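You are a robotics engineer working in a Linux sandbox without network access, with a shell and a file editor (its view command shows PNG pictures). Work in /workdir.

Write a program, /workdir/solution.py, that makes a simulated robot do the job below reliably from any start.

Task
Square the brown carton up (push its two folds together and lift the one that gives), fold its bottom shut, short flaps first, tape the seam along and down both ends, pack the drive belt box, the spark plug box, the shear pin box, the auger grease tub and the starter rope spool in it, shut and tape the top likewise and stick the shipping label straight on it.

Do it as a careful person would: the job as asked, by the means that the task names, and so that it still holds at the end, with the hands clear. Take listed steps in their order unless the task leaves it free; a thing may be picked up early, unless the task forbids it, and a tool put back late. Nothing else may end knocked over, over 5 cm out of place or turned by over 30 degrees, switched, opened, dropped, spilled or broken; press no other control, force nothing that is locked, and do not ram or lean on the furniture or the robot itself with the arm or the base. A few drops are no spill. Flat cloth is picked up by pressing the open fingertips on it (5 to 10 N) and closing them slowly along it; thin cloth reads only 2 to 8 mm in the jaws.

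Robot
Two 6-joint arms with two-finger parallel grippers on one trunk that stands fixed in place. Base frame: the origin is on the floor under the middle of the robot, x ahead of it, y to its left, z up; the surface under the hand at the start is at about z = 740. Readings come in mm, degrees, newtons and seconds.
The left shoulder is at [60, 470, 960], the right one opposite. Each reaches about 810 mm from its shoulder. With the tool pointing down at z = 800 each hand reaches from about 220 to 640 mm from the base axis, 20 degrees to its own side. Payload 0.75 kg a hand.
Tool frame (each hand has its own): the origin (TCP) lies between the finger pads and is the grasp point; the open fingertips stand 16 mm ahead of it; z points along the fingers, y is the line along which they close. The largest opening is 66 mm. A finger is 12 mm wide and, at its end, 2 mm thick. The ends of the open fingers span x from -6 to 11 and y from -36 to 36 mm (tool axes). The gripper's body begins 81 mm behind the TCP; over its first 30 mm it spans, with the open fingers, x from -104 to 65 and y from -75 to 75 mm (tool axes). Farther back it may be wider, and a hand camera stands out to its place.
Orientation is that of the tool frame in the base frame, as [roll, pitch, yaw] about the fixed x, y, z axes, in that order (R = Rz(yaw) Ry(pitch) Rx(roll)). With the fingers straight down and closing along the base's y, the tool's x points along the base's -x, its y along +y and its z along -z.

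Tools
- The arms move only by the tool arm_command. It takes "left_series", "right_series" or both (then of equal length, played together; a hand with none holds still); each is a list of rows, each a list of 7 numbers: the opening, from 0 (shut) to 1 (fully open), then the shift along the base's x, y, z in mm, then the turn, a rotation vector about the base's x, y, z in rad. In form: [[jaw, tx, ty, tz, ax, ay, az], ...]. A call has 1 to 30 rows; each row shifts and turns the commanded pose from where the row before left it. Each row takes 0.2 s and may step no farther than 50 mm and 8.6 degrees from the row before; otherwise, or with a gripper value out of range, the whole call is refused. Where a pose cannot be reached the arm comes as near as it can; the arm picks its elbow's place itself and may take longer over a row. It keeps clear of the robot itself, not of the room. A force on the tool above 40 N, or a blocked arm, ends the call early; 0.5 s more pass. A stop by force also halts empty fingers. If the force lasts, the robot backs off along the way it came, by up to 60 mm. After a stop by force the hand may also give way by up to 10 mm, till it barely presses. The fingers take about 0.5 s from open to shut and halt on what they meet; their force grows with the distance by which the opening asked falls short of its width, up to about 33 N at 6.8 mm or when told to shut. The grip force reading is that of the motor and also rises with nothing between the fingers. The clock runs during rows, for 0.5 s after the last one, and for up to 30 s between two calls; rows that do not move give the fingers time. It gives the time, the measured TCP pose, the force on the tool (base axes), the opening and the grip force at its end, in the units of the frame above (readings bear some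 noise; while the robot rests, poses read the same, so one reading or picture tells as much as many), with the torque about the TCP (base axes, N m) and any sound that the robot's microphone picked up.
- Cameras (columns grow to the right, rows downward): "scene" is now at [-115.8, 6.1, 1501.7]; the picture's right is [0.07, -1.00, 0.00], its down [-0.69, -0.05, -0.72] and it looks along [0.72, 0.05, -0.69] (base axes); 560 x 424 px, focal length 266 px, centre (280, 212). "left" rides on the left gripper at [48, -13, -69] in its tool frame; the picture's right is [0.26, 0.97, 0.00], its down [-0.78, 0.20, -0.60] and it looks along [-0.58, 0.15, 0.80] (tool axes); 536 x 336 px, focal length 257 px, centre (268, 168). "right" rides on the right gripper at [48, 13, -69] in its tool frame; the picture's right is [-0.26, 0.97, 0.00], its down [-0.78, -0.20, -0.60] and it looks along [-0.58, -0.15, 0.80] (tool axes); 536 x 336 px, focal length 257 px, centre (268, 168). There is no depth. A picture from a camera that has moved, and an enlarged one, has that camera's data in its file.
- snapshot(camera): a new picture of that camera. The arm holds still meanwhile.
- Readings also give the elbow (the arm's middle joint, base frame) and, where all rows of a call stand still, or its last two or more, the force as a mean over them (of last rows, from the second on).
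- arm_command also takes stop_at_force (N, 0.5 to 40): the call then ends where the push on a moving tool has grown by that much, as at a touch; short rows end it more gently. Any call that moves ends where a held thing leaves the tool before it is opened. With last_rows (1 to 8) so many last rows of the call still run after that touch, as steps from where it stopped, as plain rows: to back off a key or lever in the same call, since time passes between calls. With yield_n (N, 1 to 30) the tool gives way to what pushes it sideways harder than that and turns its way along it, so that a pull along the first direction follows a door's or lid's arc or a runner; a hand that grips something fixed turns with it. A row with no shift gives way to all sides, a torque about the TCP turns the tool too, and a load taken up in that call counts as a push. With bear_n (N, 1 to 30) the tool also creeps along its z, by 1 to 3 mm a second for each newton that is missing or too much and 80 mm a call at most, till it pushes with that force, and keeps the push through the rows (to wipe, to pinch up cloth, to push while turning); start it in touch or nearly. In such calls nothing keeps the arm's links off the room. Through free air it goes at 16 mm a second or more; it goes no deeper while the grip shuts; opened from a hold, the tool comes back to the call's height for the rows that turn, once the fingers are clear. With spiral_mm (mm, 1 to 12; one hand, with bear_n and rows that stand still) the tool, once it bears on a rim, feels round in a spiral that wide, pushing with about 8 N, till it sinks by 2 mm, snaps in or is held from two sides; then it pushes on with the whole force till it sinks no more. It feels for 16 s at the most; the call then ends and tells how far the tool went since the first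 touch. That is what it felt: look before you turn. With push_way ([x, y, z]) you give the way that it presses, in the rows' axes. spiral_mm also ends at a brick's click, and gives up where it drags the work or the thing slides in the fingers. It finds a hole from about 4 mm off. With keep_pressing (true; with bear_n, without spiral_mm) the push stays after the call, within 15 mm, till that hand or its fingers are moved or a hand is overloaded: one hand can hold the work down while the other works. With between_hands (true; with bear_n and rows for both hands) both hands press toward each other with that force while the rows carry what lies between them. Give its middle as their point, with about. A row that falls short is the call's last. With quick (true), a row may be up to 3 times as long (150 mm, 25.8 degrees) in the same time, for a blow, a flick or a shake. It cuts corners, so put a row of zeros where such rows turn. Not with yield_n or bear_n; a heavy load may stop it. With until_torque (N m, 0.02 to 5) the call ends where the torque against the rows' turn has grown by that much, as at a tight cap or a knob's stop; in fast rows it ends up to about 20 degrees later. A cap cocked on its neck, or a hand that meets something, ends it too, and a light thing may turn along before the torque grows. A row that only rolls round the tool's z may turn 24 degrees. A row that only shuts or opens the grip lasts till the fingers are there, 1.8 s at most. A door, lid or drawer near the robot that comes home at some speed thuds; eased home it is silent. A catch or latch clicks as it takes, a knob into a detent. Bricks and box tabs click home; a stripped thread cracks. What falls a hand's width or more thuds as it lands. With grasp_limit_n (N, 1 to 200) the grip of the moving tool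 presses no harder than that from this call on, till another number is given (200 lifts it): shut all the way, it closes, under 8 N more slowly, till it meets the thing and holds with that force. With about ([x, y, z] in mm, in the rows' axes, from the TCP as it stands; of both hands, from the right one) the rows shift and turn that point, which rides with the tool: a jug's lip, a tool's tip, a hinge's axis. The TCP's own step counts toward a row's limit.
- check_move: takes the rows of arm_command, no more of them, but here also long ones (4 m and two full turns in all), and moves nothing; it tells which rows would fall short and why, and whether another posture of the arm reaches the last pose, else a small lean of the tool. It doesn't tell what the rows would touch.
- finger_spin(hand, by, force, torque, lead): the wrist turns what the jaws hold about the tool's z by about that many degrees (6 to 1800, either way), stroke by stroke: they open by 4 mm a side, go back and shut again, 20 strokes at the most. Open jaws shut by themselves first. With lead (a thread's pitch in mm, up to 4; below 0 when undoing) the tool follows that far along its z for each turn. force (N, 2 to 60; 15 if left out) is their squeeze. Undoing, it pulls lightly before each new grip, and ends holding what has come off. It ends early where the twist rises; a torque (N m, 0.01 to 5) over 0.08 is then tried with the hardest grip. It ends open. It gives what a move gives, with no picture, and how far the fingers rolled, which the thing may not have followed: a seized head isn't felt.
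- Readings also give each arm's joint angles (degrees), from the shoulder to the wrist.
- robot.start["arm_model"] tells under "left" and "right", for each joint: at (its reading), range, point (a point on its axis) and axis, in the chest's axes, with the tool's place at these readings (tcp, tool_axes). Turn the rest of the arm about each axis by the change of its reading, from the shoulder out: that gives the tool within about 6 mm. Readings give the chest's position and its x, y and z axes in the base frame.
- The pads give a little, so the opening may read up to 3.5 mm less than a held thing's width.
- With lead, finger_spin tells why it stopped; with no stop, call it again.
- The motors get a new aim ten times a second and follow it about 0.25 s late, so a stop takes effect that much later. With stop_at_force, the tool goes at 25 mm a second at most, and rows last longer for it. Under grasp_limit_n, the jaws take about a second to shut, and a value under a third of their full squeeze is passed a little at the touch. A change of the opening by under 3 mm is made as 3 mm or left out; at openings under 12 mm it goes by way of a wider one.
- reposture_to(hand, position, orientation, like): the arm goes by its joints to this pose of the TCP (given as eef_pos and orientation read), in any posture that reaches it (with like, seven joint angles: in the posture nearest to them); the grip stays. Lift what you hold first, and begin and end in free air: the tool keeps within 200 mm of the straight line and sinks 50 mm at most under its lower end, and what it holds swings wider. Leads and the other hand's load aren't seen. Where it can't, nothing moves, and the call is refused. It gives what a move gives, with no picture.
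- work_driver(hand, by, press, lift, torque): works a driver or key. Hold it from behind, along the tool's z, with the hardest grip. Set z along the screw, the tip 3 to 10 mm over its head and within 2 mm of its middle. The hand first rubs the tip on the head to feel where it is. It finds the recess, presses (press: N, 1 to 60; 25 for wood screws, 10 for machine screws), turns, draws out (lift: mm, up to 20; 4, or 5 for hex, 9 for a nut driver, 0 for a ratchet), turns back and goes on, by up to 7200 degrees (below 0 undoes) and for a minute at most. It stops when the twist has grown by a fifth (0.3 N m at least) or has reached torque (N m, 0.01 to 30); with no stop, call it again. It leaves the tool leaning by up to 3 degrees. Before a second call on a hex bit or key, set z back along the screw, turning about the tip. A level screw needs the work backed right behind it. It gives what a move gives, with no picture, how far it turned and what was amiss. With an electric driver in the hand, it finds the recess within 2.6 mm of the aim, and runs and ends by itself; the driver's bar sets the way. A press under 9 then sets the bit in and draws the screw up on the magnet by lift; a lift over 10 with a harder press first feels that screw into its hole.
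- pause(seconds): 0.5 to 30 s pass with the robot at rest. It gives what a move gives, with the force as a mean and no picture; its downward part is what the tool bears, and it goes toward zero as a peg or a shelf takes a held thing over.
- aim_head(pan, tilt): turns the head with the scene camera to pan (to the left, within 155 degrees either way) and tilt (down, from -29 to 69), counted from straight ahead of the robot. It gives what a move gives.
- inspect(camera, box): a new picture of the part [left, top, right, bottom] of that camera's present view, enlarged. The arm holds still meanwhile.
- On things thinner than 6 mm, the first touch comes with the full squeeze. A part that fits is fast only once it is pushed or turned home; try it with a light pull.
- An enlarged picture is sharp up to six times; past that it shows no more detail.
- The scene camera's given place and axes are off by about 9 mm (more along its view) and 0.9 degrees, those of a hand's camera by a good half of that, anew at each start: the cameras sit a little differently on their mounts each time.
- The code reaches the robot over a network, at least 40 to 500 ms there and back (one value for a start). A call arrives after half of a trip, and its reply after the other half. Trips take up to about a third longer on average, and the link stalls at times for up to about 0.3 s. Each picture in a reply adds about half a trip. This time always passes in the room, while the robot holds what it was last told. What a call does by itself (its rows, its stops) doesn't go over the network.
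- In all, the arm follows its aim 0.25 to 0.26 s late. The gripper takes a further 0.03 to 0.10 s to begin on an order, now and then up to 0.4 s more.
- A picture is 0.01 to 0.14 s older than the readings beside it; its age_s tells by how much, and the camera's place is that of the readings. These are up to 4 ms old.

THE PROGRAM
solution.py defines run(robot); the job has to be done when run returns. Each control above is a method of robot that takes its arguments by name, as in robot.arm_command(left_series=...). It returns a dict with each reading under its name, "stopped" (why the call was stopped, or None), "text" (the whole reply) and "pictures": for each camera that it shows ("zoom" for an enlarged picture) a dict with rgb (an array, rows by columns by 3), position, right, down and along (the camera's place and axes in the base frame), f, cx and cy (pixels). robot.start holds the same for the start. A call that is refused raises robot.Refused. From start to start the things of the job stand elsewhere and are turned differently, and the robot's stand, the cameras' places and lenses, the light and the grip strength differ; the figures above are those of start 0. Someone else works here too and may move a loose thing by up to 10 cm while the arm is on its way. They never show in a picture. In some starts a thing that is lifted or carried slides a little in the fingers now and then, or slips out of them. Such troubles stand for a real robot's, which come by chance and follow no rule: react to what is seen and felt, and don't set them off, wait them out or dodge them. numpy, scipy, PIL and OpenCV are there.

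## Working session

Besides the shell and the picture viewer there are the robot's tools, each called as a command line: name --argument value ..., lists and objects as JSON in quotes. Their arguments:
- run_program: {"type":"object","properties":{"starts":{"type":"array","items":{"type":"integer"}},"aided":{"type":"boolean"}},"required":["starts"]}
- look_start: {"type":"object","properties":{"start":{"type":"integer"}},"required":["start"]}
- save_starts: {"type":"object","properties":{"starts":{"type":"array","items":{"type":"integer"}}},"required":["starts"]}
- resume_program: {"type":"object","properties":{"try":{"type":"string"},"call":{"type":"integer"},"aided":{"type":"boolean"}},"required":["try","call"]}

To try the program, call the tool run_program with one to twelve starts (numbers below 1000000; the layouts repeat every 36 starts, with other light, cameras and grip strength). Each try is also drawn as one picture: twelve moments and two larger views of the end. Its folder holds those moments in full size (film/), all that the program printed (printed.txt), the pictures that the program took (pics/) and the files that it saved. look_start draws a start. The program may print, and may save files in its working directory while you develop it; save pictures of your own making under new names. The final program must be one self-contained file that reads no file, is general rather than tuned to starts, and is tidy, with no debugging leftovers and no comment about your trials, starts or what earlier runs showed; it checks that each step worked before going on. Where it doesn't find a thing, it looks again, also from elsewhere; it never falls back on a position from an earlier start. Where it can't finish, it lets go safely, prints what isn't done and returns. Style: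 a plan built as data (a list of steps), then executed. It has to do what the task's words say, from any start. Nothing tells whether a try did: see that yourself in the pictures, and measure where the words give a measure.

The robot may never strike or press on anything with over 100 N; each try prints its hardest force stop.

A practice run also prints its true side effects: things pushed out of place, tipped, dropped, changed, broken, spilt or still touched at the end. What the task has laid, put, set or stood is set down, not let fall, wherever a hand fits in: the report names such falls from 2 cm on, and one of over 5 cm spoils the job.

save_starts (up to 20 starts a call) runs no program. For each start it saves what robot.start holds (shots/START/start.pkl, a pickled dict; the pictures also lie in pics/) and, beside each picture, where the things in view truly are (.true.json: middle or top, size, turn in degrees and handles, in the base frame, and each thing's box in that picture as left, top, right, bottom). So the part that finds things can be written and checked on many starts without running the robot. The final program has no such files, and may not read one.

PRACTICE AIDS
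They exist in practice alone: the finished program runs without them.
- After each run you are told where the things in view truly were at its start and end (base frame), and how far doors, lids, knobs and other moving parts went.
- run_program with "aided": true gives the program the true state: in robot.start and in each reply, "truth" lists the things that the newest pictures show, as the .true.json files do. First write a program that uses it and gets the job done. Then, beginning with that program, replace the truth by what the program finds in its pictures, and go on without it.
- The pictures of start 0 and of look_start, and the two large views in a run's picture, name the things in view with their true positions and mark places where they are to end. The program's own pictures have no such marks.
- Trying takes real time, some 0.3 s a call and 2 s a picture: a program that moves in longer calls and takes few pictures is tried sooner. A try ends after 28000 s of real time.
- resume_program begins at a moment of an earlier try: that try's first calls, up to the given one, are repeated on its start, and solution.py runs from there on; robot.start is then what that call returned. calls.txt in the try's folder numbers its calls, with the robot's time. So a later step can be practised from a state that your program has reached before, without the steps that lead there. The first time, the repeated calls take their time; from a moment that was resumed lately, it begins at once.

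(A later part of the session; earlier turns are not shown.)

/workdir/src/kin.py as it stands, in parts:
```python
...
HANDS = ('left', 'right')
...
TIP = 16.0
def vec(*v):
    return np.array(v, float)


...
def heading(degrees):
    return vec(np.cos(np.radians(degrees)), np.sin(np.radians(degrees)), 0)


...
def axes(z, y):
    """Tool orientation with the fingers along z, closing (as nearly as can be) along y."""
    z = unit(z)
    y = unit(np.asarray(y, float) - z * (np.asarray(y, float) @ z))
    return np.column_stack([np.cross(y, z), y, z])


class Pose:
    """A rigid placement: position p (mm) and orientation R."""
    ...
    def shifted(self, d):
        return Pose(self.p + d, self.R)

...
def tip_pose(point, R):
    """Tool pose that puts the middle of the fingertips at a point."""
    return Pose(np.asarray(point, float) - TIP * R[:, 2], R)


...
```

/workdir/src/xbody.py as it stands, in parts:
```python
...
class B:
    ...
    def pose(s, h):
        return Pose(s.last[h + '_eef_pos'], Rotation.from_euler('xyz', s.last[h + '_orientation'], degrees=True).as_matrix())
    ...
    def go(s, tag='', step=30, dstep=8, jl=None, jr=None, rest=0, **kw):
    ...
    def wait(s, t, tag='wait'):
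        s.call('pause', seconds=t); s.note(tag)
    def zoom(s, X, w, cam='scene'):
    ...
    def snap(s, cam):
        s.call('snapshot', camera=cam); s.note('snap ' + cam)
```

```bash
cd /workdir; ls; ls runs; cat src/kin.py; cat src/xbody.py; cat show.sh; cat mont.py
```

```text
fr.py
mont.py
pics
runs
shots
show.sh
solution.py
src
start0
v
003_start0
004_start0
005_start0
006_start21
007_start21
008_start18
008_start21
008_start28
008_start29
009_start21
010_start21
011_start21
011_start3
import numpy as np
from scipy.spatial.transform import Rotation

# ---------------------------------------------------------------- geometry

X, Y, Z = np.eye(3)
HANDS = ('left', 'right')
TABLE = 740.0
TIP = 16.0


def vec(*v):
    return np.array(v, float)


def unit(v):
    v = np.asarray(v, float)
    return v / np.linalg.norm(v)


def turn(axis, degrees):
    return Rotation.from_rotvec(unit(axis) * np.radians(degrees)).as_matrix()


def rotvec(R):
    return Rotation.from_matrix(R).as_rotvec()


def from_rotvec(v):
    return Rotation.from_rotvec(v).as_matrix()


def heading(degrees):
    return vec(np.cos(np.radians(degrees)), np.sin(np.radians(degrees)), 0)


def azimuth(v):
    return float(np.degrees(np.arctan2(v[1], v[0])))


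def wrap(a, period=360.0):
    return (a + period / 2) % period - period / 2


def axes(z, y):
    """Tool orientation with the fingers along z, closing (as nearly as can be) along y."""
    z = unit(z)
    y = unit(np.asarray(y, float) - z * (np.asarray(y, float) @ z))
    return np.column_stack([np.cross(y, z), y, z])


class Pose:
    """A rigid placement: position p (mm) and orientation R."""

    def __init__(self, p, R=np.eye(3)):
        self.p, self.R = np.array(p, float), np.array(R, float)

    def __matmul__(self, other):
        if isinstance(other, Pose):
            return Pose(self.p + self.R @ other.p, self.R @ other.R)
        return self.p + np.asarray(other, float) @ self.R.T

    def inv(self):
        return Pose(-self.R.T @ self.p, self.R.T)

    def shifted(self, d):
        return Pose(self.p + d, self.R)

    def turned(self, axis, degrees, about):
        Q = turn(axis, degrees)
        return Pose(about + Q @ (self.p - about), Q @ self.R)

    def toward(self, other, t):
        return Pose(self.p + t * (other.p - self.p), from_rotvec(t * rotvec(other.R @ self.R.T)) @ self.R)

    def gap(self, other):
        return np.linalg.norm(other.p - self.p), np.degrees(np.linalg.norm(rotvec(other.R @ self.R.T)))


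def tip_pose(point, R):
    """Tool pose that puts the middle of the fingertips at a point."""
    return Pose(np.asarray(point, float) - TIP * R[:, 2], R)


# ---------------------------------------------------------------- arm kinematics

SHOULDER = {'left': vec(60, 470, 960), 'right': vec(60, -470, 960)}
MIRROR = {'left': vec(-1, 1, 1, -1, 1, -1), 'right': np.ones(6)}
UPPER, UPPER_LEAN, FORE, HAND = 305.85, 11.227, 300.0, 199.7
JOINT_LOW = vec(-175, -104, 2, -175, -105, -175)
JOINT_HIGH = vec(175, 70, 178, 175, 126, 175)
WRIST_TO_TOOL = np.array([[0, 0, 1.0], [0, 1, 0], [-1, 0, 0]])


def about_axis(i, degrees):
    c, s = np.cos(np.radians(degrees)), np.sin(np.radians(degrees))
    j, k = (i + 1) % 3, (i + 2) % 3
    R = np.eye(3)
    R[j, j], R[j, k], R[k, j], R[k, k] = c, -s, s, c
    return R


def forward(hand, joints):
    """Tool pose, elbow and wrist for six joint angles."""
    q = np.asarray(joints, float) * MIRROR[hand]
    waist = about_axis(2, q[0])
    elbow = SHOULDER[hand] + waist @ about_axis(1, q[1] + UPPER_LEAN) @ Z * UPPER
    fore = waist @ about_axis(1, q[1] + q[2] - 90)
    wrist = elbow + fore[:, 0] * FORE
    R = fore @ about_axis(0, q[3]) @ about_axis(1, q[4]) @ about_axis(0, q[5]) @ WRIST_TO_TOOL
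    return Pose(wrist + HAND * R[:, 2], R), elbow, wrist


def postures(hand, pose):
    """The elbow-up joint solutions (wrist as it is, wrist flipped), limits not applied."""
    w = pose.p - HAND * pose.R[:, 2] - SHOULDER[hand]
    d = np.linalg.norm(w)
    if not 60 < d < UPPER + FORE:
        return []
    q0 = azimuth(w)
    rise = np.degrees(np.arcsin(w[2] / d))
    q1 = 90 - rise - np.degrees(np.arccos((UPPER ** 2 + d * d - FORE ** 2) / (2 * UPPER * d))) - UPPER_LEAN
    q2 = 180 - np.degrees(np.arccos((UPPER ** 2 + FORE ** 2 - d * d) / (2 * UPPER * FORE))) + UPPER_LEAN
    M = (about_axis(2, q0) @ about_axis(1, q1 + q2 - 90)).T @ pose.R @ WRIST_TO_TOOL.T
    q4 = np.degrees(np.arccos(np.clip(M[0, 0], -1, 1)))
    q3 = np.degrees(np.arctan2(M[1, 0], -M[2, 0]))
    q5 = np.degrees(np.arctan2(M[0, 1], M[0, 2]))
    return [vec(q0, q1, q2, q3, q4, q5) * MIRROR[hand],
            vec(q0, q1, q2, wrap(q3 + 180), -q4, wrap(q5 + 180)) * MIRROR[hand]]


def slack(q):
    """Degrees left to the nearest joint limit, or to the outstretched elbow."""
    return float(min((q - JOINT_LOW).min(), (JOINT_HIGH - q).min(), q[2] - UPPER_LEAN - 8))


def follow(hand, q, poses):
    """Joint angles along a dense list of poses, continuing from q; None where a pose is out of reach."""
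    out = []
    for pose in poses:
        options = [q + wrap(s - q) for s in postures(hand, pose)]
        if not options:
            return None
        q = min(options, key=lambda s: np.abs(s - q).sum())
        out.append(q)
    return np.array(out)

import pickle, time
np.set_printoptions(precision=1, suppress=True, linewidth=200)
def log(*a):
    with open('log.txt', 'a') as f: print(*a, file=f)
def proj(p, X):
    d = np.array(X, float) - p['position']
    z = d @ p['along']
    return p['cx'] + p['f'] * (d @ p['right']) / z, p['cy'] + p['f'] * (d @ p['down']) / z
def short(name):
    return ''.join(w[0] for w in name.split()[2:]).upper()
class B:
    def __init__(s, robot, cmd=None, jaw=None):
        s.r = robot; s.last = robot.start; s.n = 0
        s.cmd = {h: s.pose(h) for h in HANDS} if cmd is None else cmd
        s.jaw = jaw or {h: (1.0 if s.last[h + '_width'] > 60 else 0.0) for h in HANDS}
        s.T = {}; s.hist = []
        s.note('start')
    def pose(s, h):
        return Pose(s.last[h + '_eef_pos'], Rotation.from_euler('xyz', s.last[h + '_orientation'], degrees=True).as_matrix())
    def q(s, h):
        return np.delete(s.last[h + '_joint angles'], 2)
    def call(s, name, **kw):
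        s.last = {**s.last, 'stopped': None, 'pictures': {}, **getattr(s.r, name)(**kw)}; s.n += 1
        return s.last
    def note(s, tag, hs=()):
        for t in s.last.get('truth', []): s.T[t['name']] = t
        s.hist.append(dict(n=s.n, tag=tag, cmd={h: (s.cmd[h].p, s.cmd[h].R) for h in HANDS}, jaw=dict(s.jaw), r={k: v for k, v in s.last.items() if k != 'pictures'}))
        pickle.dump(s.hist, open('hist.pkl', 'wb'))
        o = f"#{s.n} t={s.last['clock']} {tag}"
        for h in hs:
            m = s.pose(h); c = s.cmd[h]
            o += f" | {h[0]} p{m.p} e{m.p - c.p} {c.gap(m)[1]:.1f}d F{np.array(s.last[h + '_contact_force'])} w{s.last[h + '_width']}"
        if s.last.get('stopped'): o += ' STOP ' + str(s.last['stopped'])[11:75]
        tr = s.last.get('truth', [])
        o += ' || ' + ' '.join(f"{short(t['name'])}={t['now']:.1f}" for t in sorted(tr, key=lambda t: t['name']) if 'now' in t and abs(t['now']) > 1 and short(t['name']) != 'BW')
        for t in tr:
            if t['name'] in ('brown carton', 'red tape gun'): o += f" {t['name'].split()[-1]}{[int(v) for v in t['centre']]}y{t['yaw']:.0f}t{t['tilt']}"
        for l in s.last['text'].split('\n'):
            if 'sound' in l.lower() or 'heard' in l.lower(): o += ' ' + l
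        log(o)
    def go(s, tag='', step=30, dstep=8, jl=None, jr=None, rest=0, **kw):
        paths = {h: kw.pop(h) for h in HANDS if h in kw}
        paths = {h: (p if isinstance(p, list) else [p]) for h, p in paths.items()}
        if jl is not None: s.jaw['left'] = jl; paths.setdefault('left', [s.cmd['left']])
        if jr is not None: s.jaw['right'] = jr; paths.setdefault('right', [s.cmd['right']])
        m = max(len(p) for p in paths.values())
        for h in paths: paths[h] = paths[h] + [paths[h][-1]] * (m - len(paths[h]))
        rows = {h: [] for h in paths}; cur = {h: s.cmd[h] for h in paths}; dense = {h: [] for h in paths}
        for i in range(m):
            n = max(max(1, int(np.ceil(max(cur[h].gap(paths[h][i])[0] / step, cur[h].gap(paths[h][i])[1] / dstep) - 1e-6))) for h in paths)
            for h in paths:
                a, b = cur[h], paths[h][i]
                rows[h] += [[float(v) for v in (s.jaw[h], *((b.p - a.p) / n), *(rotvec(b.R @ a.R.T) / n))]] * n
                dense[h] += [a.toward(b, (k + 1) / n) for k in range(n)]
                cur[h] = b
        for h in paths:
            rows[h] += [[float(s.jaw[h])] + [0.0] * 6] * rest
            dense[h] += [cur[h]] * rest
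            Q = follow(h, s.q(h), dense[h])
            if Q is None: log('   !! unreachable', h, tag)
            elif min(slack(q) for q in Q) < 0 or np.abs(np.diff(np.vstack([s.q(h), Q]), axis=0)).max() > 30: log('   !! joints', h, tag, min(slack(q) for q in Q), np.abs(np.diff(np.vstack([s.q(h), Q]), axis=0)).max(), Q[-1])
        N = len(rows[h])
        for i in range(0, N, 30):
            s.call('arm_command', **{h + '_series': rows[h][i:i + 30] for h in paths}, **kw)
            for h in paths: s.cmd[h] = dense[h][min(i + 29, N - 1)]
            if s.last['stopped']:
                for h in paths: s.cmd[h] = s.pose(h)
                break
        s.note(tag, paths)
        return s.last['stopped']
    def fix(s, h, goal, n=2, tag='fix'):
        for i in range(n):
            m = s.pose(h); c = s.cmd[h]
            s.go(tag, **{h: Pose(c.p + goal.p - m.p, goal.R @ m.R.T @ c.R)})
    def jump(s, h, pose, like=None, tag='jump'):
        kw = {} if like is None else {'like': [float(v) for v in np.insert(like, 2, 0)]}
        s.call('reposture_to', hand=h, position=[float(v) for v in pose.p], orientation=[float(v) for v in Rotation.from_matrix(pose.R).as_euler('xyz', degrees=True)], **kw)
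        s.cmd[h] = pose if not s.last['stopped'] else s.pose(h)
        s.note(tag, [h])
    def wait(s, t, tag='wait'):
        s.call('pause', seconds=t); s.note(tag)
    def zoom(s, X, w, cam='scene'):
        if cam == 'scene':
            if not hasattr(s, 'sc'): s.sc = s.r.start['pictures'].get('scene') or s.call('snapshot', camera=cam)['pictures'][cam]
            p = s.sc
        else: p = s.call('snapshot', camera=cam)['pictures'][cam]
        u, v = proj(p, X); H, W = p['rgb'].shape[:2]
        u = np.clip(u, w, W - w); v = np.clip(v, w * H / W, H - w * H / W)
        s.call('inspect', camera=cam, box=[int(u - w), int(v - w * H / W), int(u + w), int(v + w * H / W)])
        s.note('zoom')
    def snap(s, cam):
        s.call('snapshot', camera=cam); s.note('snap ' + cam)
#!/bin/bash
# show.sh [cols] [scale] [glob]
d=$(ls -d runs/* | tail -1); date; echo $d; cat $d/log.txt | cut -c1-${W:-260}; tail -5 $d/printed.txt | cut -c1-300
python3 mont.py v/a.png ${1:-3} ${2:-1} $(ls $d/pics/${3:-*zoom}.png)
import sys
from PIL import Image, ImageDraw
def mont(files, out, cols=3, scale=1.0):
    ims=[Image.open(f).convert('RGB') for f in files]
    w=int(max(i.width for i in ims)*scale); h=int(max(i.height for i in ims)*scale)
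    rows=(len(ims)+cols-1)//cols
    W=Image.new('RGB',(w*cols,h*rows))
    for k,(i,f) in enumerate(zip(ims,files)):
        i=i.resize((int(i.width*scale),int(i.height*scale)),Image.LANCZOS)
        ImageDraw.Draw(i).text((3,3),'/'.join(f.split('/')[-3:]),fill=(255,255,0))
        W.paste(i,(w*(k%cols),h*(k//cols)))
    W.save(out)
if __name__=='__main__':
    mont(sys.argv[4:],sys.argv[1],int(sys.argv[2]),float(sys.argv[3]))
```

```bash
cd /workdir; cat src/e1.py; cat shots/0/pics/000_scene.true.json
```

```text
def finger_pose(point, R, side, width=66):
    return Pose(np.asarray(point, float) - TIP * R[:, 2] - side * (width / 2 + 1) * R[:, 1], R)
def run(robot):
    b = B(robot)
    c = b.T['brown carton']; cx, cy = c['centre'][:2]; u = heading(c['yaw'] + 180); n = np.cross(u, Z)
    P = lambda f, s, z: vec(cx, cy, z) + s * u + f * n
    RL = axes(-u * 0.7 - Z, -n)
    RR = axes(u * 0.3 - Z, u)
    b.go('above', left=tip_pose(P(-25, 125, 790), RL), right=finger_pose(P(-68, -58, 790), RR, -1), jl=1, jr=1)
    b.go('down', left=tip_pose(P(-25, 125, 741), RL), right=finger_pose(P(-68, -58, 765), RR, -1), step=10)
    b.go('in', left=b.cmd['left'].shifted(-u * 17), step=6)
    b.go('touch', right=finger_pose(P(-68, -58, 735), RR, -1), step=3, stop_at_force=3)
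    b.zoom(P(-70, -40, 748), 45)
    b.go('slide', right=b.cmd['right'].shifted(u * 20 - Z * 8), step=4)
    b.zoom(P(-70, -40, 748), 45)
    b.go('slide', right=b.cmd['right'].shifted(u * 15 - Z * 3), step=4)
    b.zoom(P(-70, -40, 748), 45)
    for a in range(6):
        b.go('raise', right=b.cmd['right'].shifted(u * a * .7 + Z * 12), step=4)
        if a % 2: b.zoom(P(-70, -40, 748), 70)
{"time_s": 0.0, "things": [{"name": "brown carton", "centre": [420.0, 70.0, 742.0], "size": [220.0, 101.0, 4.0], "yaw": -90.0, "tilt": 0, "foot_top_z": [740.0, 743.0]}, {"name": "drive belt box", "centre": [434.0, 257.0, 753.0], "size": [115.0, 48.0, 26.0], "yaw": -105.0, "tilt": 0, "foot_top_z": [740.0, 766.0], "box": [203, 240, 240, 263]}, {"name": "brown carton inside", "top": [375.0, 70.0, 818.0], "size": [208.0, 138.0], "yaw": -90.0}, {"name": "spark plug box", "centre": [329.0, 259.0, 752.0], "size": [86.0, 26.0, 24.0], "yaw": 2.0, "tilt": 0, "foot_top_z": [740.0, 764.0], "box": [207, 265, 221, 292]}, {"name": "shear pin box", "centre": [340.0, 403.0, 754.0], "size": [64.0, 42.0, 28.0], "yaw": -39.0, "tilt": 0, "foot_top_z": [740.0, 768.0], "box": [158, 261, 185, 284]}, {"name": "auger grease tub", "centre": [611.0, 201.0, 758.0], "size": [49.0, 49.0, 36.0], "yaw": -91.0, "tilt": 0, "foot_top_z": [740.0, 776.0], "box": [239, 208, 252, 223]}, {"name": "starter rope spool", "centre": [482.0, 389.0, 755.0], "size": [48.0, 48.0, 30.0], "yaw": 95.0, "tilt": 0, "foot_top_z": [740.0, 770.0], "box": [181, 231, 197, 247]}, {"name": "shipping label", "centre": [565.0, -275.0, 815.0], "size": [76.0, 114.0, 0.0], "yaw": -90.0, "tilt": 0, "foot_top_z": [814.0, 816.0], "box": [360, 208, 387, 232]}, {"name": "brown carton back bottom flap", "centre": [331.0, -80.0, 751.0], "handles": [[301.0,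 -116.0, 751.0]], "moves": "turns", "axis": [0.0, -1.0, 0.0], "pivot": [369.0, -80.0, 751.0], "now": 0.0, "shut_open": [90.0, 0.0], "box": [285, 271, 355, 296]}, {"name": "brown carton back wall", "centre": [420.0, -80.0, 751.0], "moves": "turns", "axis": [-1.0, 0.0, 0.0], "pivot": [420.0, -190.0, 749.0], "now": 178.0, "shut_open": [90.0, 0.0], "box": [285, 246, 353, 275]}, {"name": "brown carton front bottom flap", "centre": [331.0, 70.0, 742.0], "handles": [[301.0, 106.0, 742.0]], "moves": "turns", "axis": [0.0, 1.0, 0.0], "pivot": [369.0, 70.0, 742.0], "now": 0.0, "shut_open": [90.0, 0.0], "box": [238, 272, 306, 295]}, {"name": "brown carton left bottom flap", "centre": [335.0, 105.0, 748.0], "handles": [[305.0, 81.0, 749.0]], "moves": "turns", "axis": [0.0, -1.0, 0.03], "pivot": [373.0, 105.0, 748.0], "now": 0.0, "shut_open": [90.0, 0.0], "box": [238, 268, 285, 291]}, {"name": "brown carton left wall", "centre": [420.0, 105.0, 748.0], "moves": "turns", "axis": [-1.0, 0.0, 0.0], "pivot": [420.0, 30.0, 749.0], "now": 2.0, "shut_open": [90.0, 0.0], "box": [241, 246, 287, 270]}, {"name": "brown carton back top flap", "centre": [509.0, -80.0, 751.0], "handles": [[539.0, -80.0, 751.0]], "moves": "turns", "axis": [0.0, 1.0, 0.0], "pivot": [471.0, -80.0, 751.0], "now": 0.0, "shut_open": [90.0, 0.0], "box": [288, 231, 348, 249]}, {"name": "brown carton front top flap", "centre": [509.0, 70.0, 742.0], "handles": [[539.0, 70.0, 742.0]], "moves": "turns", "axis": [0.0, -1.0, 0.0], "pivot": [471.0, 70.0, 742.0], "now": 0.0, "shut_open": [90.0, 0.0]}, {"name": "brown carton left top flap", "centre": [505.0, 105.0, 748.0], "handles": [[535.0, 105.0, 748.0]], "moves": "turns", "axis": [0.0, 1.0, -0.03], "pivot": [467.0, 105.0, 748.0], "now": 0.0, "shut_open": [90.0, 0.0], "box": [246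, 230, 287, 247]}]}
```

View /workdir/start0/pics/000_scene.png

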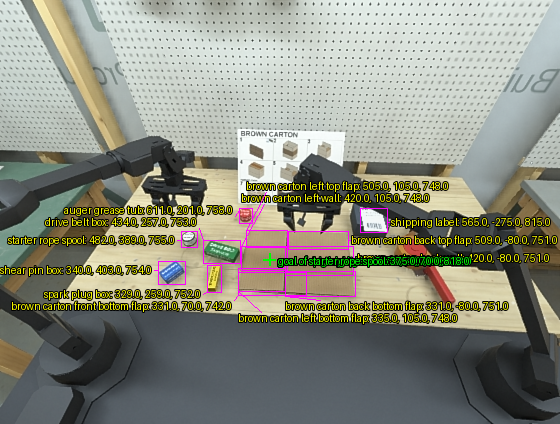

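```bash
cd /workdir; cat src/e2.py; cat fr.py; python3 - <<'E'
import pickle
h=pickle.load(open('runs/011_start21/hist.pkl','rb'))
print(h[5]['r']['text'][:1500])
print(len(h))
E
python3 fr.py | head -50
```

```text
def run(robot):
    b = B(robot)
    rng = np.random.default_rng(int(b.last['left_eef_pos'][0]))
    q = {h: b.q(h) for h in HANDS}
    b.go('park', left=Pose([380, 400, 1050], b.cmd['left'].R), right=Pose([380, -400, 1050], b.cmd['right'].R))
    qc = {h: follow(h, b.q(h), [b.cmd[h]])[0] for h in HANDS}
    for i in range(45):
        paths = {}
        for h in HANDS:
            s = 1 if h == 'left' else -1
            while True:
                d = rng.normal(size=6) * ([6, 10, 12, 25, 15, 25] if i % 3 == 0 else [2.5, 4, 4, 5, 5, 5] if i % 3 == 1 else [1, 1.5, 1.5, 2, 2, 2])
                n = max(2, int(np.abs(d).max() / 3))
                P = [forward(h, qc[h] + d * (k + 1) / n)[0] for k in range(n)]
                if slack(qc[h] + d) > 8 and abs((qc[h] + d)[4]) > 25 and (qc[h] + d)[4] * qc[h][4] > 0 and abs((qc[h] + d)[3]) < 100 and all(900 < p.p[2] < 1200 and s * p.p[1] > 150 and s * p.p[1] < 650 and 250 < p.p[0] < 560 and p.R[2, 2] < .2 for p in P): break
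            qc[h] = qc[h] + d; paths[h] = P
        b.go('rand', **paths, rest=i % 2)
import sys,glob,pickle; sys.path.insert(0,'src')
from kin import *
np.set_printoptions(precision=1,suppress=True,linewidth=200,floatmode='fixed')
for d in sorted(glob.glob('runs/011*'))[1:]:
  H=pickle.load(open(d+'/hist.pkl','rb'))
  for h in HANDS[1:]:
    qm=np.array([np.delete(x['r'][h+'_joint angles'],2) for x in H])
    qc=np.array([follow(h,q,[Pose(*x['cmd'][h])])[0] for q,x in zip(qm,H)])
    for i in range(1,26):
        print(i,'q',qm[i].round(0).astype(int),'dc',qc[i]-qc[i-1],'e',qm[i]-qc[i],'ep',np.array(H[i]['r'][h+'_eef_pos'])-H[i]['cmd'][h][0])
  print(set(l.split(':')[0] for x in H for l in x['r']['text'].split('\n')))
clock: 11.3
left_eef_pos: [410.0, 333.5, 1063.5]
left_orientation: [-177.0, 5.8, 134.8]
left_contact_force: [1.4, 0.1, -2.3]
left_moment: [-0.09, -0.11, 0.0]
left_width: 66.1
left_finger_force: 0.0
left_joint angles: [18.5, 0.4, 0.0, 89.1, 5.3, 86.6, -27.0]
left_elbow: [119.1, 449.9, 1260.1]
right_eef_pos: [302.3, -192.1, 1101.8]
right_orientation: [153.9, -43.4, 136.9]
right_contact_force: [0.8, -0.1, 2.8]
right_moment: [0.01, -0.01, 0.08]
right_width: 66.1
right_finger_force: 0.0
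right_joint angles: [25.4, -10.6, 0.0, 107.1, 49.5, 75.2, 69.3]
right_elbow: [63.0, -469.1, 1265.8]
left joints allow a turn about the tool's z of: [140.0, -200.0]
right joints allow a turn about the tool's z of: [100.0, -240.0]
chest position: [0.2, -0.0, 959.9]
chest axes: [[1.0, 0.0, 0.0], [0.0, 1.0, 0.0], [0.0, 0.0, 1.0]]
head pan, tilt: [12.8, 45.3]
47
1 q [13 -4 97  0 89 12] dc [-43.0 -39.9  41.9  -0.6  -2.2 -43.0] e [-0.0  1.4 -1.6  0.9  0.8 -0.1] ep [4.2 3.9 0.4]
2 q [ 13  -4 107  -7  84 -35] dc [  1.0   1.7  10.6  -8.2  -7.0 -46.8] e [-0.8 -0.4 -2.0  1.6  2.7 -0.9] ep [-0.6  0.8 12.1]
3 q [ 11   0 114 -13  84 -35] dc [-2.5  5.0  6.4 -5.7  0.9  0.3] e [-0.4 -1.1 -1.7  1.4  2.2 -1.5] ep [ 1.1  2.5 13.1]
4 q [ 11   0 115 -14  84 -40] dc [ 0.2 -0.5  1.3 -1.4  0.3 -4.8] e [-0.7 -0.4 -1.8  1.4  2.3 -1.2] ep [ 1.4  1.5 10.6]
5 q [  3  -6 113  -6  98 -68] dc [ -8.0  -8.3  -2.8   9.2  13.7 -29.2] e [-0.3  1.3 -1.3  0.7  2.6 -0.3] ep [-1.8  1.7  2.4]
6 q [  5  -8 116 -13  98 -71] dc [ 2.5 -1.1  4.7 -7.2 -0.7 -2.1] e [-1.0  1.2 -2.2  1.3  3.0 -0.9] ep [0.3 1.4 6.6]
7 q [  5  -8 116 -13 100 -71] dc [-0.2 -0.5  0.1  0.2  2.4 -0.7] e [-0.6  1.2 -2.1  0.9  2.6 -0.7] ep [1.7 1.1 5.9]
8 q [  5  -7 109 -32  88 -68] dc [ -0.5   2.3  -8.0 -20.4 -11.9   5.1] e [-0.3 -0.2 -1.8  1.9  3.1 -2.4] ep [-5.2  3.7  8.1]
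9 q [  2  -1 110 -34  84 -66] dc [-2.9  6.6  1.3 -1.9 -4.3  1.3] e [-0.2 -0.7 -2.2  1.8  2.9 -2.3] ep [-1.7  2.9 12.3]
10 q [  3  -1 111 -34  86 -66] dc [ 0.9 -1.7  1.0  0.4  2.2 -0.0] e [-0.5  1.0 -2.3  1.4  2.3 -1.8] ep [2.1 1.3 3.9]
11 q [  6   8 111 -51  82 -32] dc [  3.1  11.2   0.1 -17.6  -2.9  35.2] e [-0.6 -1.4 -1.6  2.2  1.8 -3.1] ep [-2.3  0.9 11.5]
12 q [  9   6 106 -47  81 -28] dc [ 3.6 -4.7 -5.6  4.2 -1.4  3.9] e [-0.6  1.1 -1.2  2.0  1.7 -2.9] ep [-2.8 -0.1 -4.0]
13 q [  8   6 105 -46  81 -26] dc [-1.6  0.5 -0.8  0.9  1.1  1.7] e [-0.1  0.5 -1.3  1.9  1.3 -3.1] ep [-0.8  3.2 -1.0]
14 q [  5  -1  98 -51  78 -26] dc [-2.9 -7.2 -7.0 -5.4 -3.3  0.2] e [-0.1  1.5 -1.9  2.5  1.6 -2.9] ep [ 1.9  4.0 -5.8]
15 q [  8   1  91 -55  79 -17] dc [ 2.6  3.9 -7.3 -3.5  1.3  8.8] e [-0.3 -0.5 -1.6  2.3  0.7 -3.1] ep [-1.7  1.4  5.7]
16 q [  7   1  92 -48  79 -17] dc [-1.0 -1.1  1.8  7.7 -0.8  0.3] e [-0.1  0.6 -2.2  1.7  1.3 -2.8] ep [2.5 3.1 3.5]
17 q [ 12   5  80 -36  81 -49] dc [  5.8   3.5 -11.7  12.0   1.5 -32.5] e [-0.4  0.5 -2.6  1.8  2.4 -2.1] ep [-1.7  0.6  6.6]
18 q [ 13   4  84 -39  89 -46] dc [ 1.0 -2.0  4.7 -3.5  8.1  3.4] e [-0.6  2.4 -3.3  2.1  1.7 -2.4] ep [ 7.0  2.7 -3.0]
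19 q [ 13   4  84 -42  89 -45] dc [-0.6  2.2 -0.9 -3.2 -0.7  0.4] e [-0.1  0.2 -2.3  1.9  2.4 -2.5] ep [-3.1  3.2  6.3]
20 q [  9   4  99 -85 100 -73] dc [ -4.3  -2.8  16.0 -42.4  13.0 -27.9] e [ 0.4  2.1 -3.1  1.3  1.0 -2.5] ep [ 8.4  3.9 -1.3]
21 q [  7   7  99 -82  98 -76] dc [-2.1  5.4 -0.7  3.2 -2.7 -2.8] e [ 0.2 -0.3 -2.4  1.1  1.4 -2.7] ep [-1.4  2.4  9.6]
22 q [  7  11  99 -84  98 -77] dc [ 0.7  3.9  0.1 -2.0 -0.3 -0.7] e [-0.1 -0.2 -2.4  1.5  1.5 -3.0] ep [-3.0  0.2  9.5]
23 q [  3   9 119 -50  97 -60] dc [-4.7 -2.7 19.2 34.1 -1.6 16.6] e [ 0.1  0.6 -1.8  0.9  2.4 -2.3] ep [1.3 2.7 5.3]
24 q [  1   9 122 -56  97 -61] dc [-1.7  1.3  3.4 -6.6 -0.2 -1.0] e [-0.1 -0.6 -2.2  1.7  2.3 -2.4] ep [1.0 3.4 9.9]
25 q [  1   9 125 -55  96 -62] dc [ 0.1  1.4  2.0  1.6 -0.3 -1.0] e [-0.2 -1.5 -1.6  1.0  2.0 -2.2] ep [ 0.3  1.6 12.4]
{'left_eef_pos', "right joints allow a turn about the tool's z of", 'left_joint angles', 'right_orientation', 'left_moment', 'right_joint angles', 'right_eef_pos', 'right_contact_force', 'chest axes', 'right_moment', 'clock', 'chest position', 'right_finger_force', "left joints allow a turn about the tool's z of", 'right_width', 'left_width', 'left_elbow', 'left_orientation', 'head pan, tilt', 'left_contact_force', 'left_finger_force', 'right_elbow'}
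```

```bash
cd /workdir; cat >> src/xbody.py <<'E'
    def to(s, tag='', n=1, **kw):
        """move by the difference between goal and measured pose; n corrections"""
        goals = {h: kw.pop(h) for h in HANDS if h in kw}
        for i in range(n + 1):
            p = {}
            for h, g in goals.items():
                m = s.pose(h); c = s.cmd[h]
                gs = g if isinstance(g, list) else [g]
                if i: gs = gs[-1:]
                p[h] = [Pose(c.p + x.p - m.p, x.R @ m.R.T @ c.R) for x in gs]
            if s.go(tag if not i else '  fix', **p, **kw): return s.last['stopped']
    def by(s, tag='', **kw):
        return s.go(tag, **{h: s.cmd[h].shifted(kw.pop(h)) for h in HANDS if h in kw}, **kw)
def finger_pose(point, R, side, width=66):
    return Pose(np.asarray(point, float) - TIP * R[:, 2] - side * (width / 2 + 1) * R[:, 1], R)
E
cat > src/e3.py <<'E'
def run(robot):
    b = B(robot)
    c = b.T['brown carton']; cx, cy = c['centre'][:2]; u = heading(c['yaw'] + 180); n = np.cross(u, Z)
    P = lambda f, s, z: vec(cx, cy, z) + s * u + f * n
    RL = axes(-u * 0.6 - Z, -u)
    RR = axes(n * 0.45 - Z, n)
    b.to('above', left=tip_pose(P(0, -50, 790), RL), right=finger_pose(P(-150, -205, 790), RR, -1), jl=0, jr=1)
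    b.by('touchL', left=-Z * 60, stop_at_force=4)
    b.by('press', left=-Z * 10)
    b.by('touchR', right=-Z * 60, stop_at_force=3)
    b.by('ease', right=Z * 5)
    b.zoom(P(-110, -180, 760), 45)
    b.by('in', right=n * 20, step=5)
    b.zoom(P(-110, -180, 760), 45)
    b.by('in', right=n * 10, step=5)
    b.snap('right')
    for a in range(0, 60, 10):
        d = 76 * (n * (np.cos(np.radians(a)) - np.cos(np.radians(a + 10))) + Z * (np.sin(np.radians(a + 10)) - np.sin(np.radians(a))))
        b.by('arc', right=d + n * 1.5, step=5)
        if a in (20, 50): b.zoom(P(-110, -180, 780), 60)
    b.snap('right')
    b.by('away', right=-n * 40 + Z * 20, step=10)
    b.wait(3)
    b.zoom(P(-110, -180, 780), 60)
E
cat src/kin.py src/xbody.py src/e3.py > solution.py
```

```text
(no output)
```

run_program --starts '[21]' --aided true

```text
start 21: the program ran to its end; ended at 32 s after 23 calls; force stops 0; side effects: none; picture: runs/012_start21/film.png
truly, at the start (base frame, mm): brown carton middle [404.0, -7.0, 742.0], turned -90.0 degrees; drive belt box middle [486.0, 378.0, 753.0], turned -20.0 degrees; brown carton inside top [359.0, -7.0, 818.0], turned -90.0 degrees; spark plug box middle [555.0, 232.0, 752.0], turned 143.0 degrees; shear pin box middle [352.0, 229.0, 754.0], turned -177.0 degrees; auger grease tub middle [466.0, 240.0, 758.0], turned -174.0 degrees; starter rope spool middle [222.0, 149.0, 755.0], turned 144.0 degrees; shipping label middle [565.0, -312.0, 815.0], turned -91.0 degrees; brown carton back wall middle [404.0, -156.0, 751.0], turned to 178.0 degrees (shut 90.0, open 0.0); brown carton back bottom flap middle [315.0, -157.0, 751.0], turned to 0.0 degrees (shut 90.0, open 0.0); brown carton back top flap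 middle [493.0, -156.0, 751.0], turned to 0.0 degrees (shut 90.0, open 0.0); brown carton left wall middle [404.0, 29.0, 748.0], turned to 2.0 degrees (shut 90.0, open 0.0); brown carton front bottom flap middle [315.0, -7.0, 742.0], turned to 0.0 degrees (shut 90.0, open 0.0); brown carton front top flap middle [493.0, -6.0, 742.0], turned to 0.0 degrees (shut 90.0, open 0.0); brown carton left bottom flap middle [319.0, 28.0, 748.0], turned to 0.0 degrees (shut 90.0, open 0.0); brown carton left top flap middle [489.0, 29.0, 748.0], turned to 0.0 degrees (shut 90.0, open 0.0)
truly, at the end (base frame, mm): brown carton middle [404.0, -7.0, 742.0], turned -90.0 degrees; drive belt box middle [486.0, 378.0, 753.0], turned -20.0 degrees; brown carton inside top [359.0, -7.0, 818.0], turned -90.0 degrees; spark plug box middle [555.0, 232.0, 752.0], turned 143.0 degrees; shear pin box middle [352.0, 229.0, 754.0], turned -177.0 degrees; auger grease tub middle [466.0, 240.0, 758.0], turned -174.0 degrees; starter rope spool middle [222.0, 149.0, 755.0], turned 144.0 degrees; shipping label middle [565.0, -312.0, 815.0], turned -91.0 degrees; brown carton left wall middle [404.0, 29.0, 748.0], turned to 2.0 degrees (shut 90.0, open 0.0); brown carton left bottom flap middle [319.0, 28.0, 748.0], turned to 0.0 degrees (shut 90.0, open 0.0); brown carton front bottom flap middle [315.0, -7.0, 742.0], turned to 0.0 degrees (shut 90.0, open 0.0); brown carton left top flap middle [489.0, 29.0, 748.0], turned to 0.0 degrees (shut 90.0, open 0.0); brown carton front top flap middle [493.0, -6.0, 742.0], turned to 0.0 degrees (shut 90.0, open 0.0); brown carton back bottom flap middle [315.0, -157.0, 751.0], turned to 0.0 degrees (shut 90.0, open 0.0); brown carton right bottom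 flap middle [319.0, -192.0, 744.0], turned to -0.0 degrees (shut 90.0, open 0.0); brown carton back wall middle [404.0, -156.0, 751.0], turned to 178.0 degrees (shut 90.0, open 0.0)
truly, parts that move: brown carton back wall turns from 90 (shut) to 0 (open) degrees: 178 at the start, 178 to 178 on the way, 178 at the end; brown carton back bottom flap turns from 90 (shut) to 0 (open) degrees: 0 at the start, 0 to 0 on the way, 0 at the end; brown carton back top flap turns from 90 (shut) to 0 (open) degrees: 0 at the start, 0 to 0 on the way, 0 at the end; brown carton left wall turns from 90 (shut) to 0 (open) degrees: 2 at the start, 2 to 2 on the way, 2 at the end; brown carton front bottom flap turns from 90 (shut) to 0 (open) degrees: 0 at the start, 0 to 0 on the way, 0 at the end; brown carton front top flap turns from 90 (shut) to 0 (open) degrees: 0 at the start, 0 to 0 on the way, 0 at the end; brown carton left bottom flap turns from 90 (shut) to 0 (open) degrees: 0 at the start, 0 to 0 on the way, 0 at the end; brown carton left top flap turns from 90 (shut) to 0 (open) degrees: 0 at the start, 0 to 0 on the way, 0 at the end
```

```bash
cd /workdir; ./show.sh 3 0.8 '*'
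```

```text
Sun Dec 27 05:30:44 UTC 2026
runs/012_start21
#0 t=0.0 start || LW=2.0 carton[404, -7, 742]y-90t0
   !! joints left above -37.99677801578221 9.362715110497902 [ 50.4  50.5  65.1  28.6  43.2 213. ]
   !! joints right above -13.850282433328346 8.870170937162015 [ 62.1  10.9 133.  -43.6  31.8 188.9]
#1 t=4.5 above | l p[384.6   0.1 856.4] e[-19.4  48.9  52.7] 37.5d F[-2.5  3.   1.7] w0.0 | r p[ 299.4 -199.1  846.9] e[21.  12.9 28.4] 16.2d F[ 2.3  3.3 -0.3] w66.1 || LW=2.0 carton[404, -7, 742]y-90t0
   !! joints left   fix -93.16435180210419 47.60560703390058 [ 55.5  64.5  47.6  10.   38.4 268.2]
   !! joints right   fix -50.299092772660714 42.10577237946296 [ 67.3  15.1 137.7 -58.2  31.2 225.3]
#2 t=5.4   fix | l p[385.9  -3.2 857. ] e[-37.5  94.4 106. ] 74.2d F[ 0.4 -0.1  1. ] w0.0 | r p[ 295.5 -200.6  843.2] e[38.  24.3 53. ] 29.2d F[ 3.2  2.9 -0.5] w66.1 || LW=2.0 carton[404, -7, 742]y-90t0
   !! joints left touchL -92.53991163560647 92.63991163560647 [ 55.5  72.6  43.1  10.9  34.8 267.1]
#3 t=8.5 touchL | l p[385.5  -2.4 796.7] e[-37.9  95.2 105.7] 74.2d F[ 0.8 -1.5  1.8] w0.0 || LW=2.0 carton[404, -7, 742]y-90t0
   !! joints left press -91.93712288891345 96.93712288891345 [ 55.5  74.1  41.9  11.   34.4 266.9]
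#4 t=9.5 press | l p[385.5  -2.3 787. ] e[-37.9  95.3 106. ] 74.3d F[ 0.6 -1.5  0.9] w0.0 || LW=2.0 carton[404, -7, 742]y-90t0
   !! joints right touchR -73.26879700110612 75.61936498273582 [ 67.3  28.1 136.6 -78.3  26.7 248.3]
#5 t=12.6 touchR | r p[ 296.4 -199.5  791.1] e[38.9 25.4 60.9] 28.7d F[0.7 1.1 1.8] w66.1 || LW=2.0 carton[404, -7, 742]y-90t0
   !! joints right ease -71.28891486251581 70.9889148625158 [ 67.3  27.  136.8 -76.6  26.9 246.3]
#6 t=13.5 ease | r p[ 295.3 -200.2  790.3] e[37.8 24.7 55.1] 28.9d F[ 0.3  0.2 -0.9] w66.1 || LW=2.0 carton[404, -7, 742]y-90t0
#7 t=13.5 zoom || LW=2.0 carton[404, -7, 742]y-90t0
   !! joints right in -70.53522380167144 71.13522380167143 [ 63.6  27.6 135.1 -77.3  26.1 243.1]
#8 t=15.4 in | r p[ 312.1 -202.8  790.6] e[34.6 22.1 55.4] 29.0d F[-3.3 -3.2  2.3] w66.1 || LW=2.0 carton[404, -7, 742]y-90t0
#9 t=15.4 zoom || LW=2.0 carton[404, -7, 742]y-90t0
   !! joints right in -67.25621395907268 71.95621395907267 [ 61.8  27.9 134.1 -77.5  25.7 241.4]
#10 t=16.9 in | r p[ 321.9 -202.2  791.5] e[34.4 22.7 56.3] 29.0d F[-2.8 -4.7  2.2] w66.1 || LW=2.0 carton[404, -7, 742]y-90t0
#11 t=16.9 snap right || LW=2.0 carton[404, -7, 742]y-90t0
   !! joints right arc -64.46250629000895 71.76250629000896 [ 61.3  25.2 134.2 -72.8  26.2 235.6]
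#12 t=18.5 arc | r p[ 321.7 -206.   792.6] e[31.6 18.9 44.2] 29.7d F[-0.5 -0.1 -4.2] w66.1 || LW=2.0 carton[404, -7, 742]y-90t0
   !! joints right arc -58.662183466995714 70.3621834669957 [ 60.5  22.7 134.  -68.3  26.8 229.7]
#13 t=19.9 arc | r p[ 326.8 -205.1  804.6] e[31.7 19.8 43.4] 29.7d F[-0.9 -0.9 -4. ] w66.1 || LW=2.0 carton[404, -7, 742]y-90t0
   !! joints right arc -52.73806435095128 68.23806435095128 [ 59.3  20.6 133.4 -64.1  27.5 223.8]
#14 t=21.3 arc | r p[ 334.  -204.9  817. ] e[31.8 20.  43.8] 29.7d F[-0.9 -1.  -3.9] w66.1 || LW=2.0 carton[404, -7, 742]y-90t0
#15 t=21.3 zoom || LW=2.0 carton[404, -7, 742]y-90t0
   !! joints right arc -46.902171802589805 66.4021718025898 [ 57.8  19.  132.4 -60.4  28.1 218.1]
#16 t=23.0 arc | r p[ 342.8 -204.3  827.7] e[31.5 20.6 43.7] 29.8d F[-0.6 -0.2 -3.8] w66.1 || LW=2.0 carton[404, -7, 742]y-90t0
   !! joints right arc -41.31599241209429 64.7159924120943 [ 56.   17.9 131.  -57.2  28.6 212.8]
#17 t=24.3 arc | r p[ 353.5 -203.4  836. ] e[31.4 21.5 42.6] 29.7d F[ 0.1 -0.1 -4.1] w66.1 || LW=2.0 carton[404, -7, 742]y-90t0
   !! joints right arc -36.09322782327715 62.99322782327715 [ 54.1  17.3 129.4 -54.4  29.  207.8]
#18 t=25.7 arc | r p[ 366.  -202.7  844.1] e[31.5 22.2 43.1] 29.6d F[-0.4 -1.1 -3.1] w66.1 || LW=2.0 carton[404, -7, 742]y-90t0
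#19 t=25.7 zoom || LW=2.0 carton[404, -7, 742]y-90t0
#20 t=25.7 snap right || LW=2.0 carton[404, -7, 742]y-90t0
   !! joints right away -34.1156689972006 62.91180239540029 [ 60.6  11.1 133.7 -50.2  33.1 209.1]
#21 t=28.1 away | r p[ 331.3 -200.4  868.6] e[36.8 24.5 47.6] 29.3d F[ 2.2  3.4 -2.5] w66.1 || LW=2.0 carton[404, -7, 742]y-90t0
#22 t=31.9 wait || LW=2.0 carton[404, -7, 742]y-90t0
#23 t=31.9 zoom || LW=2.0 carton[404, -7, 742]y-90t0
```

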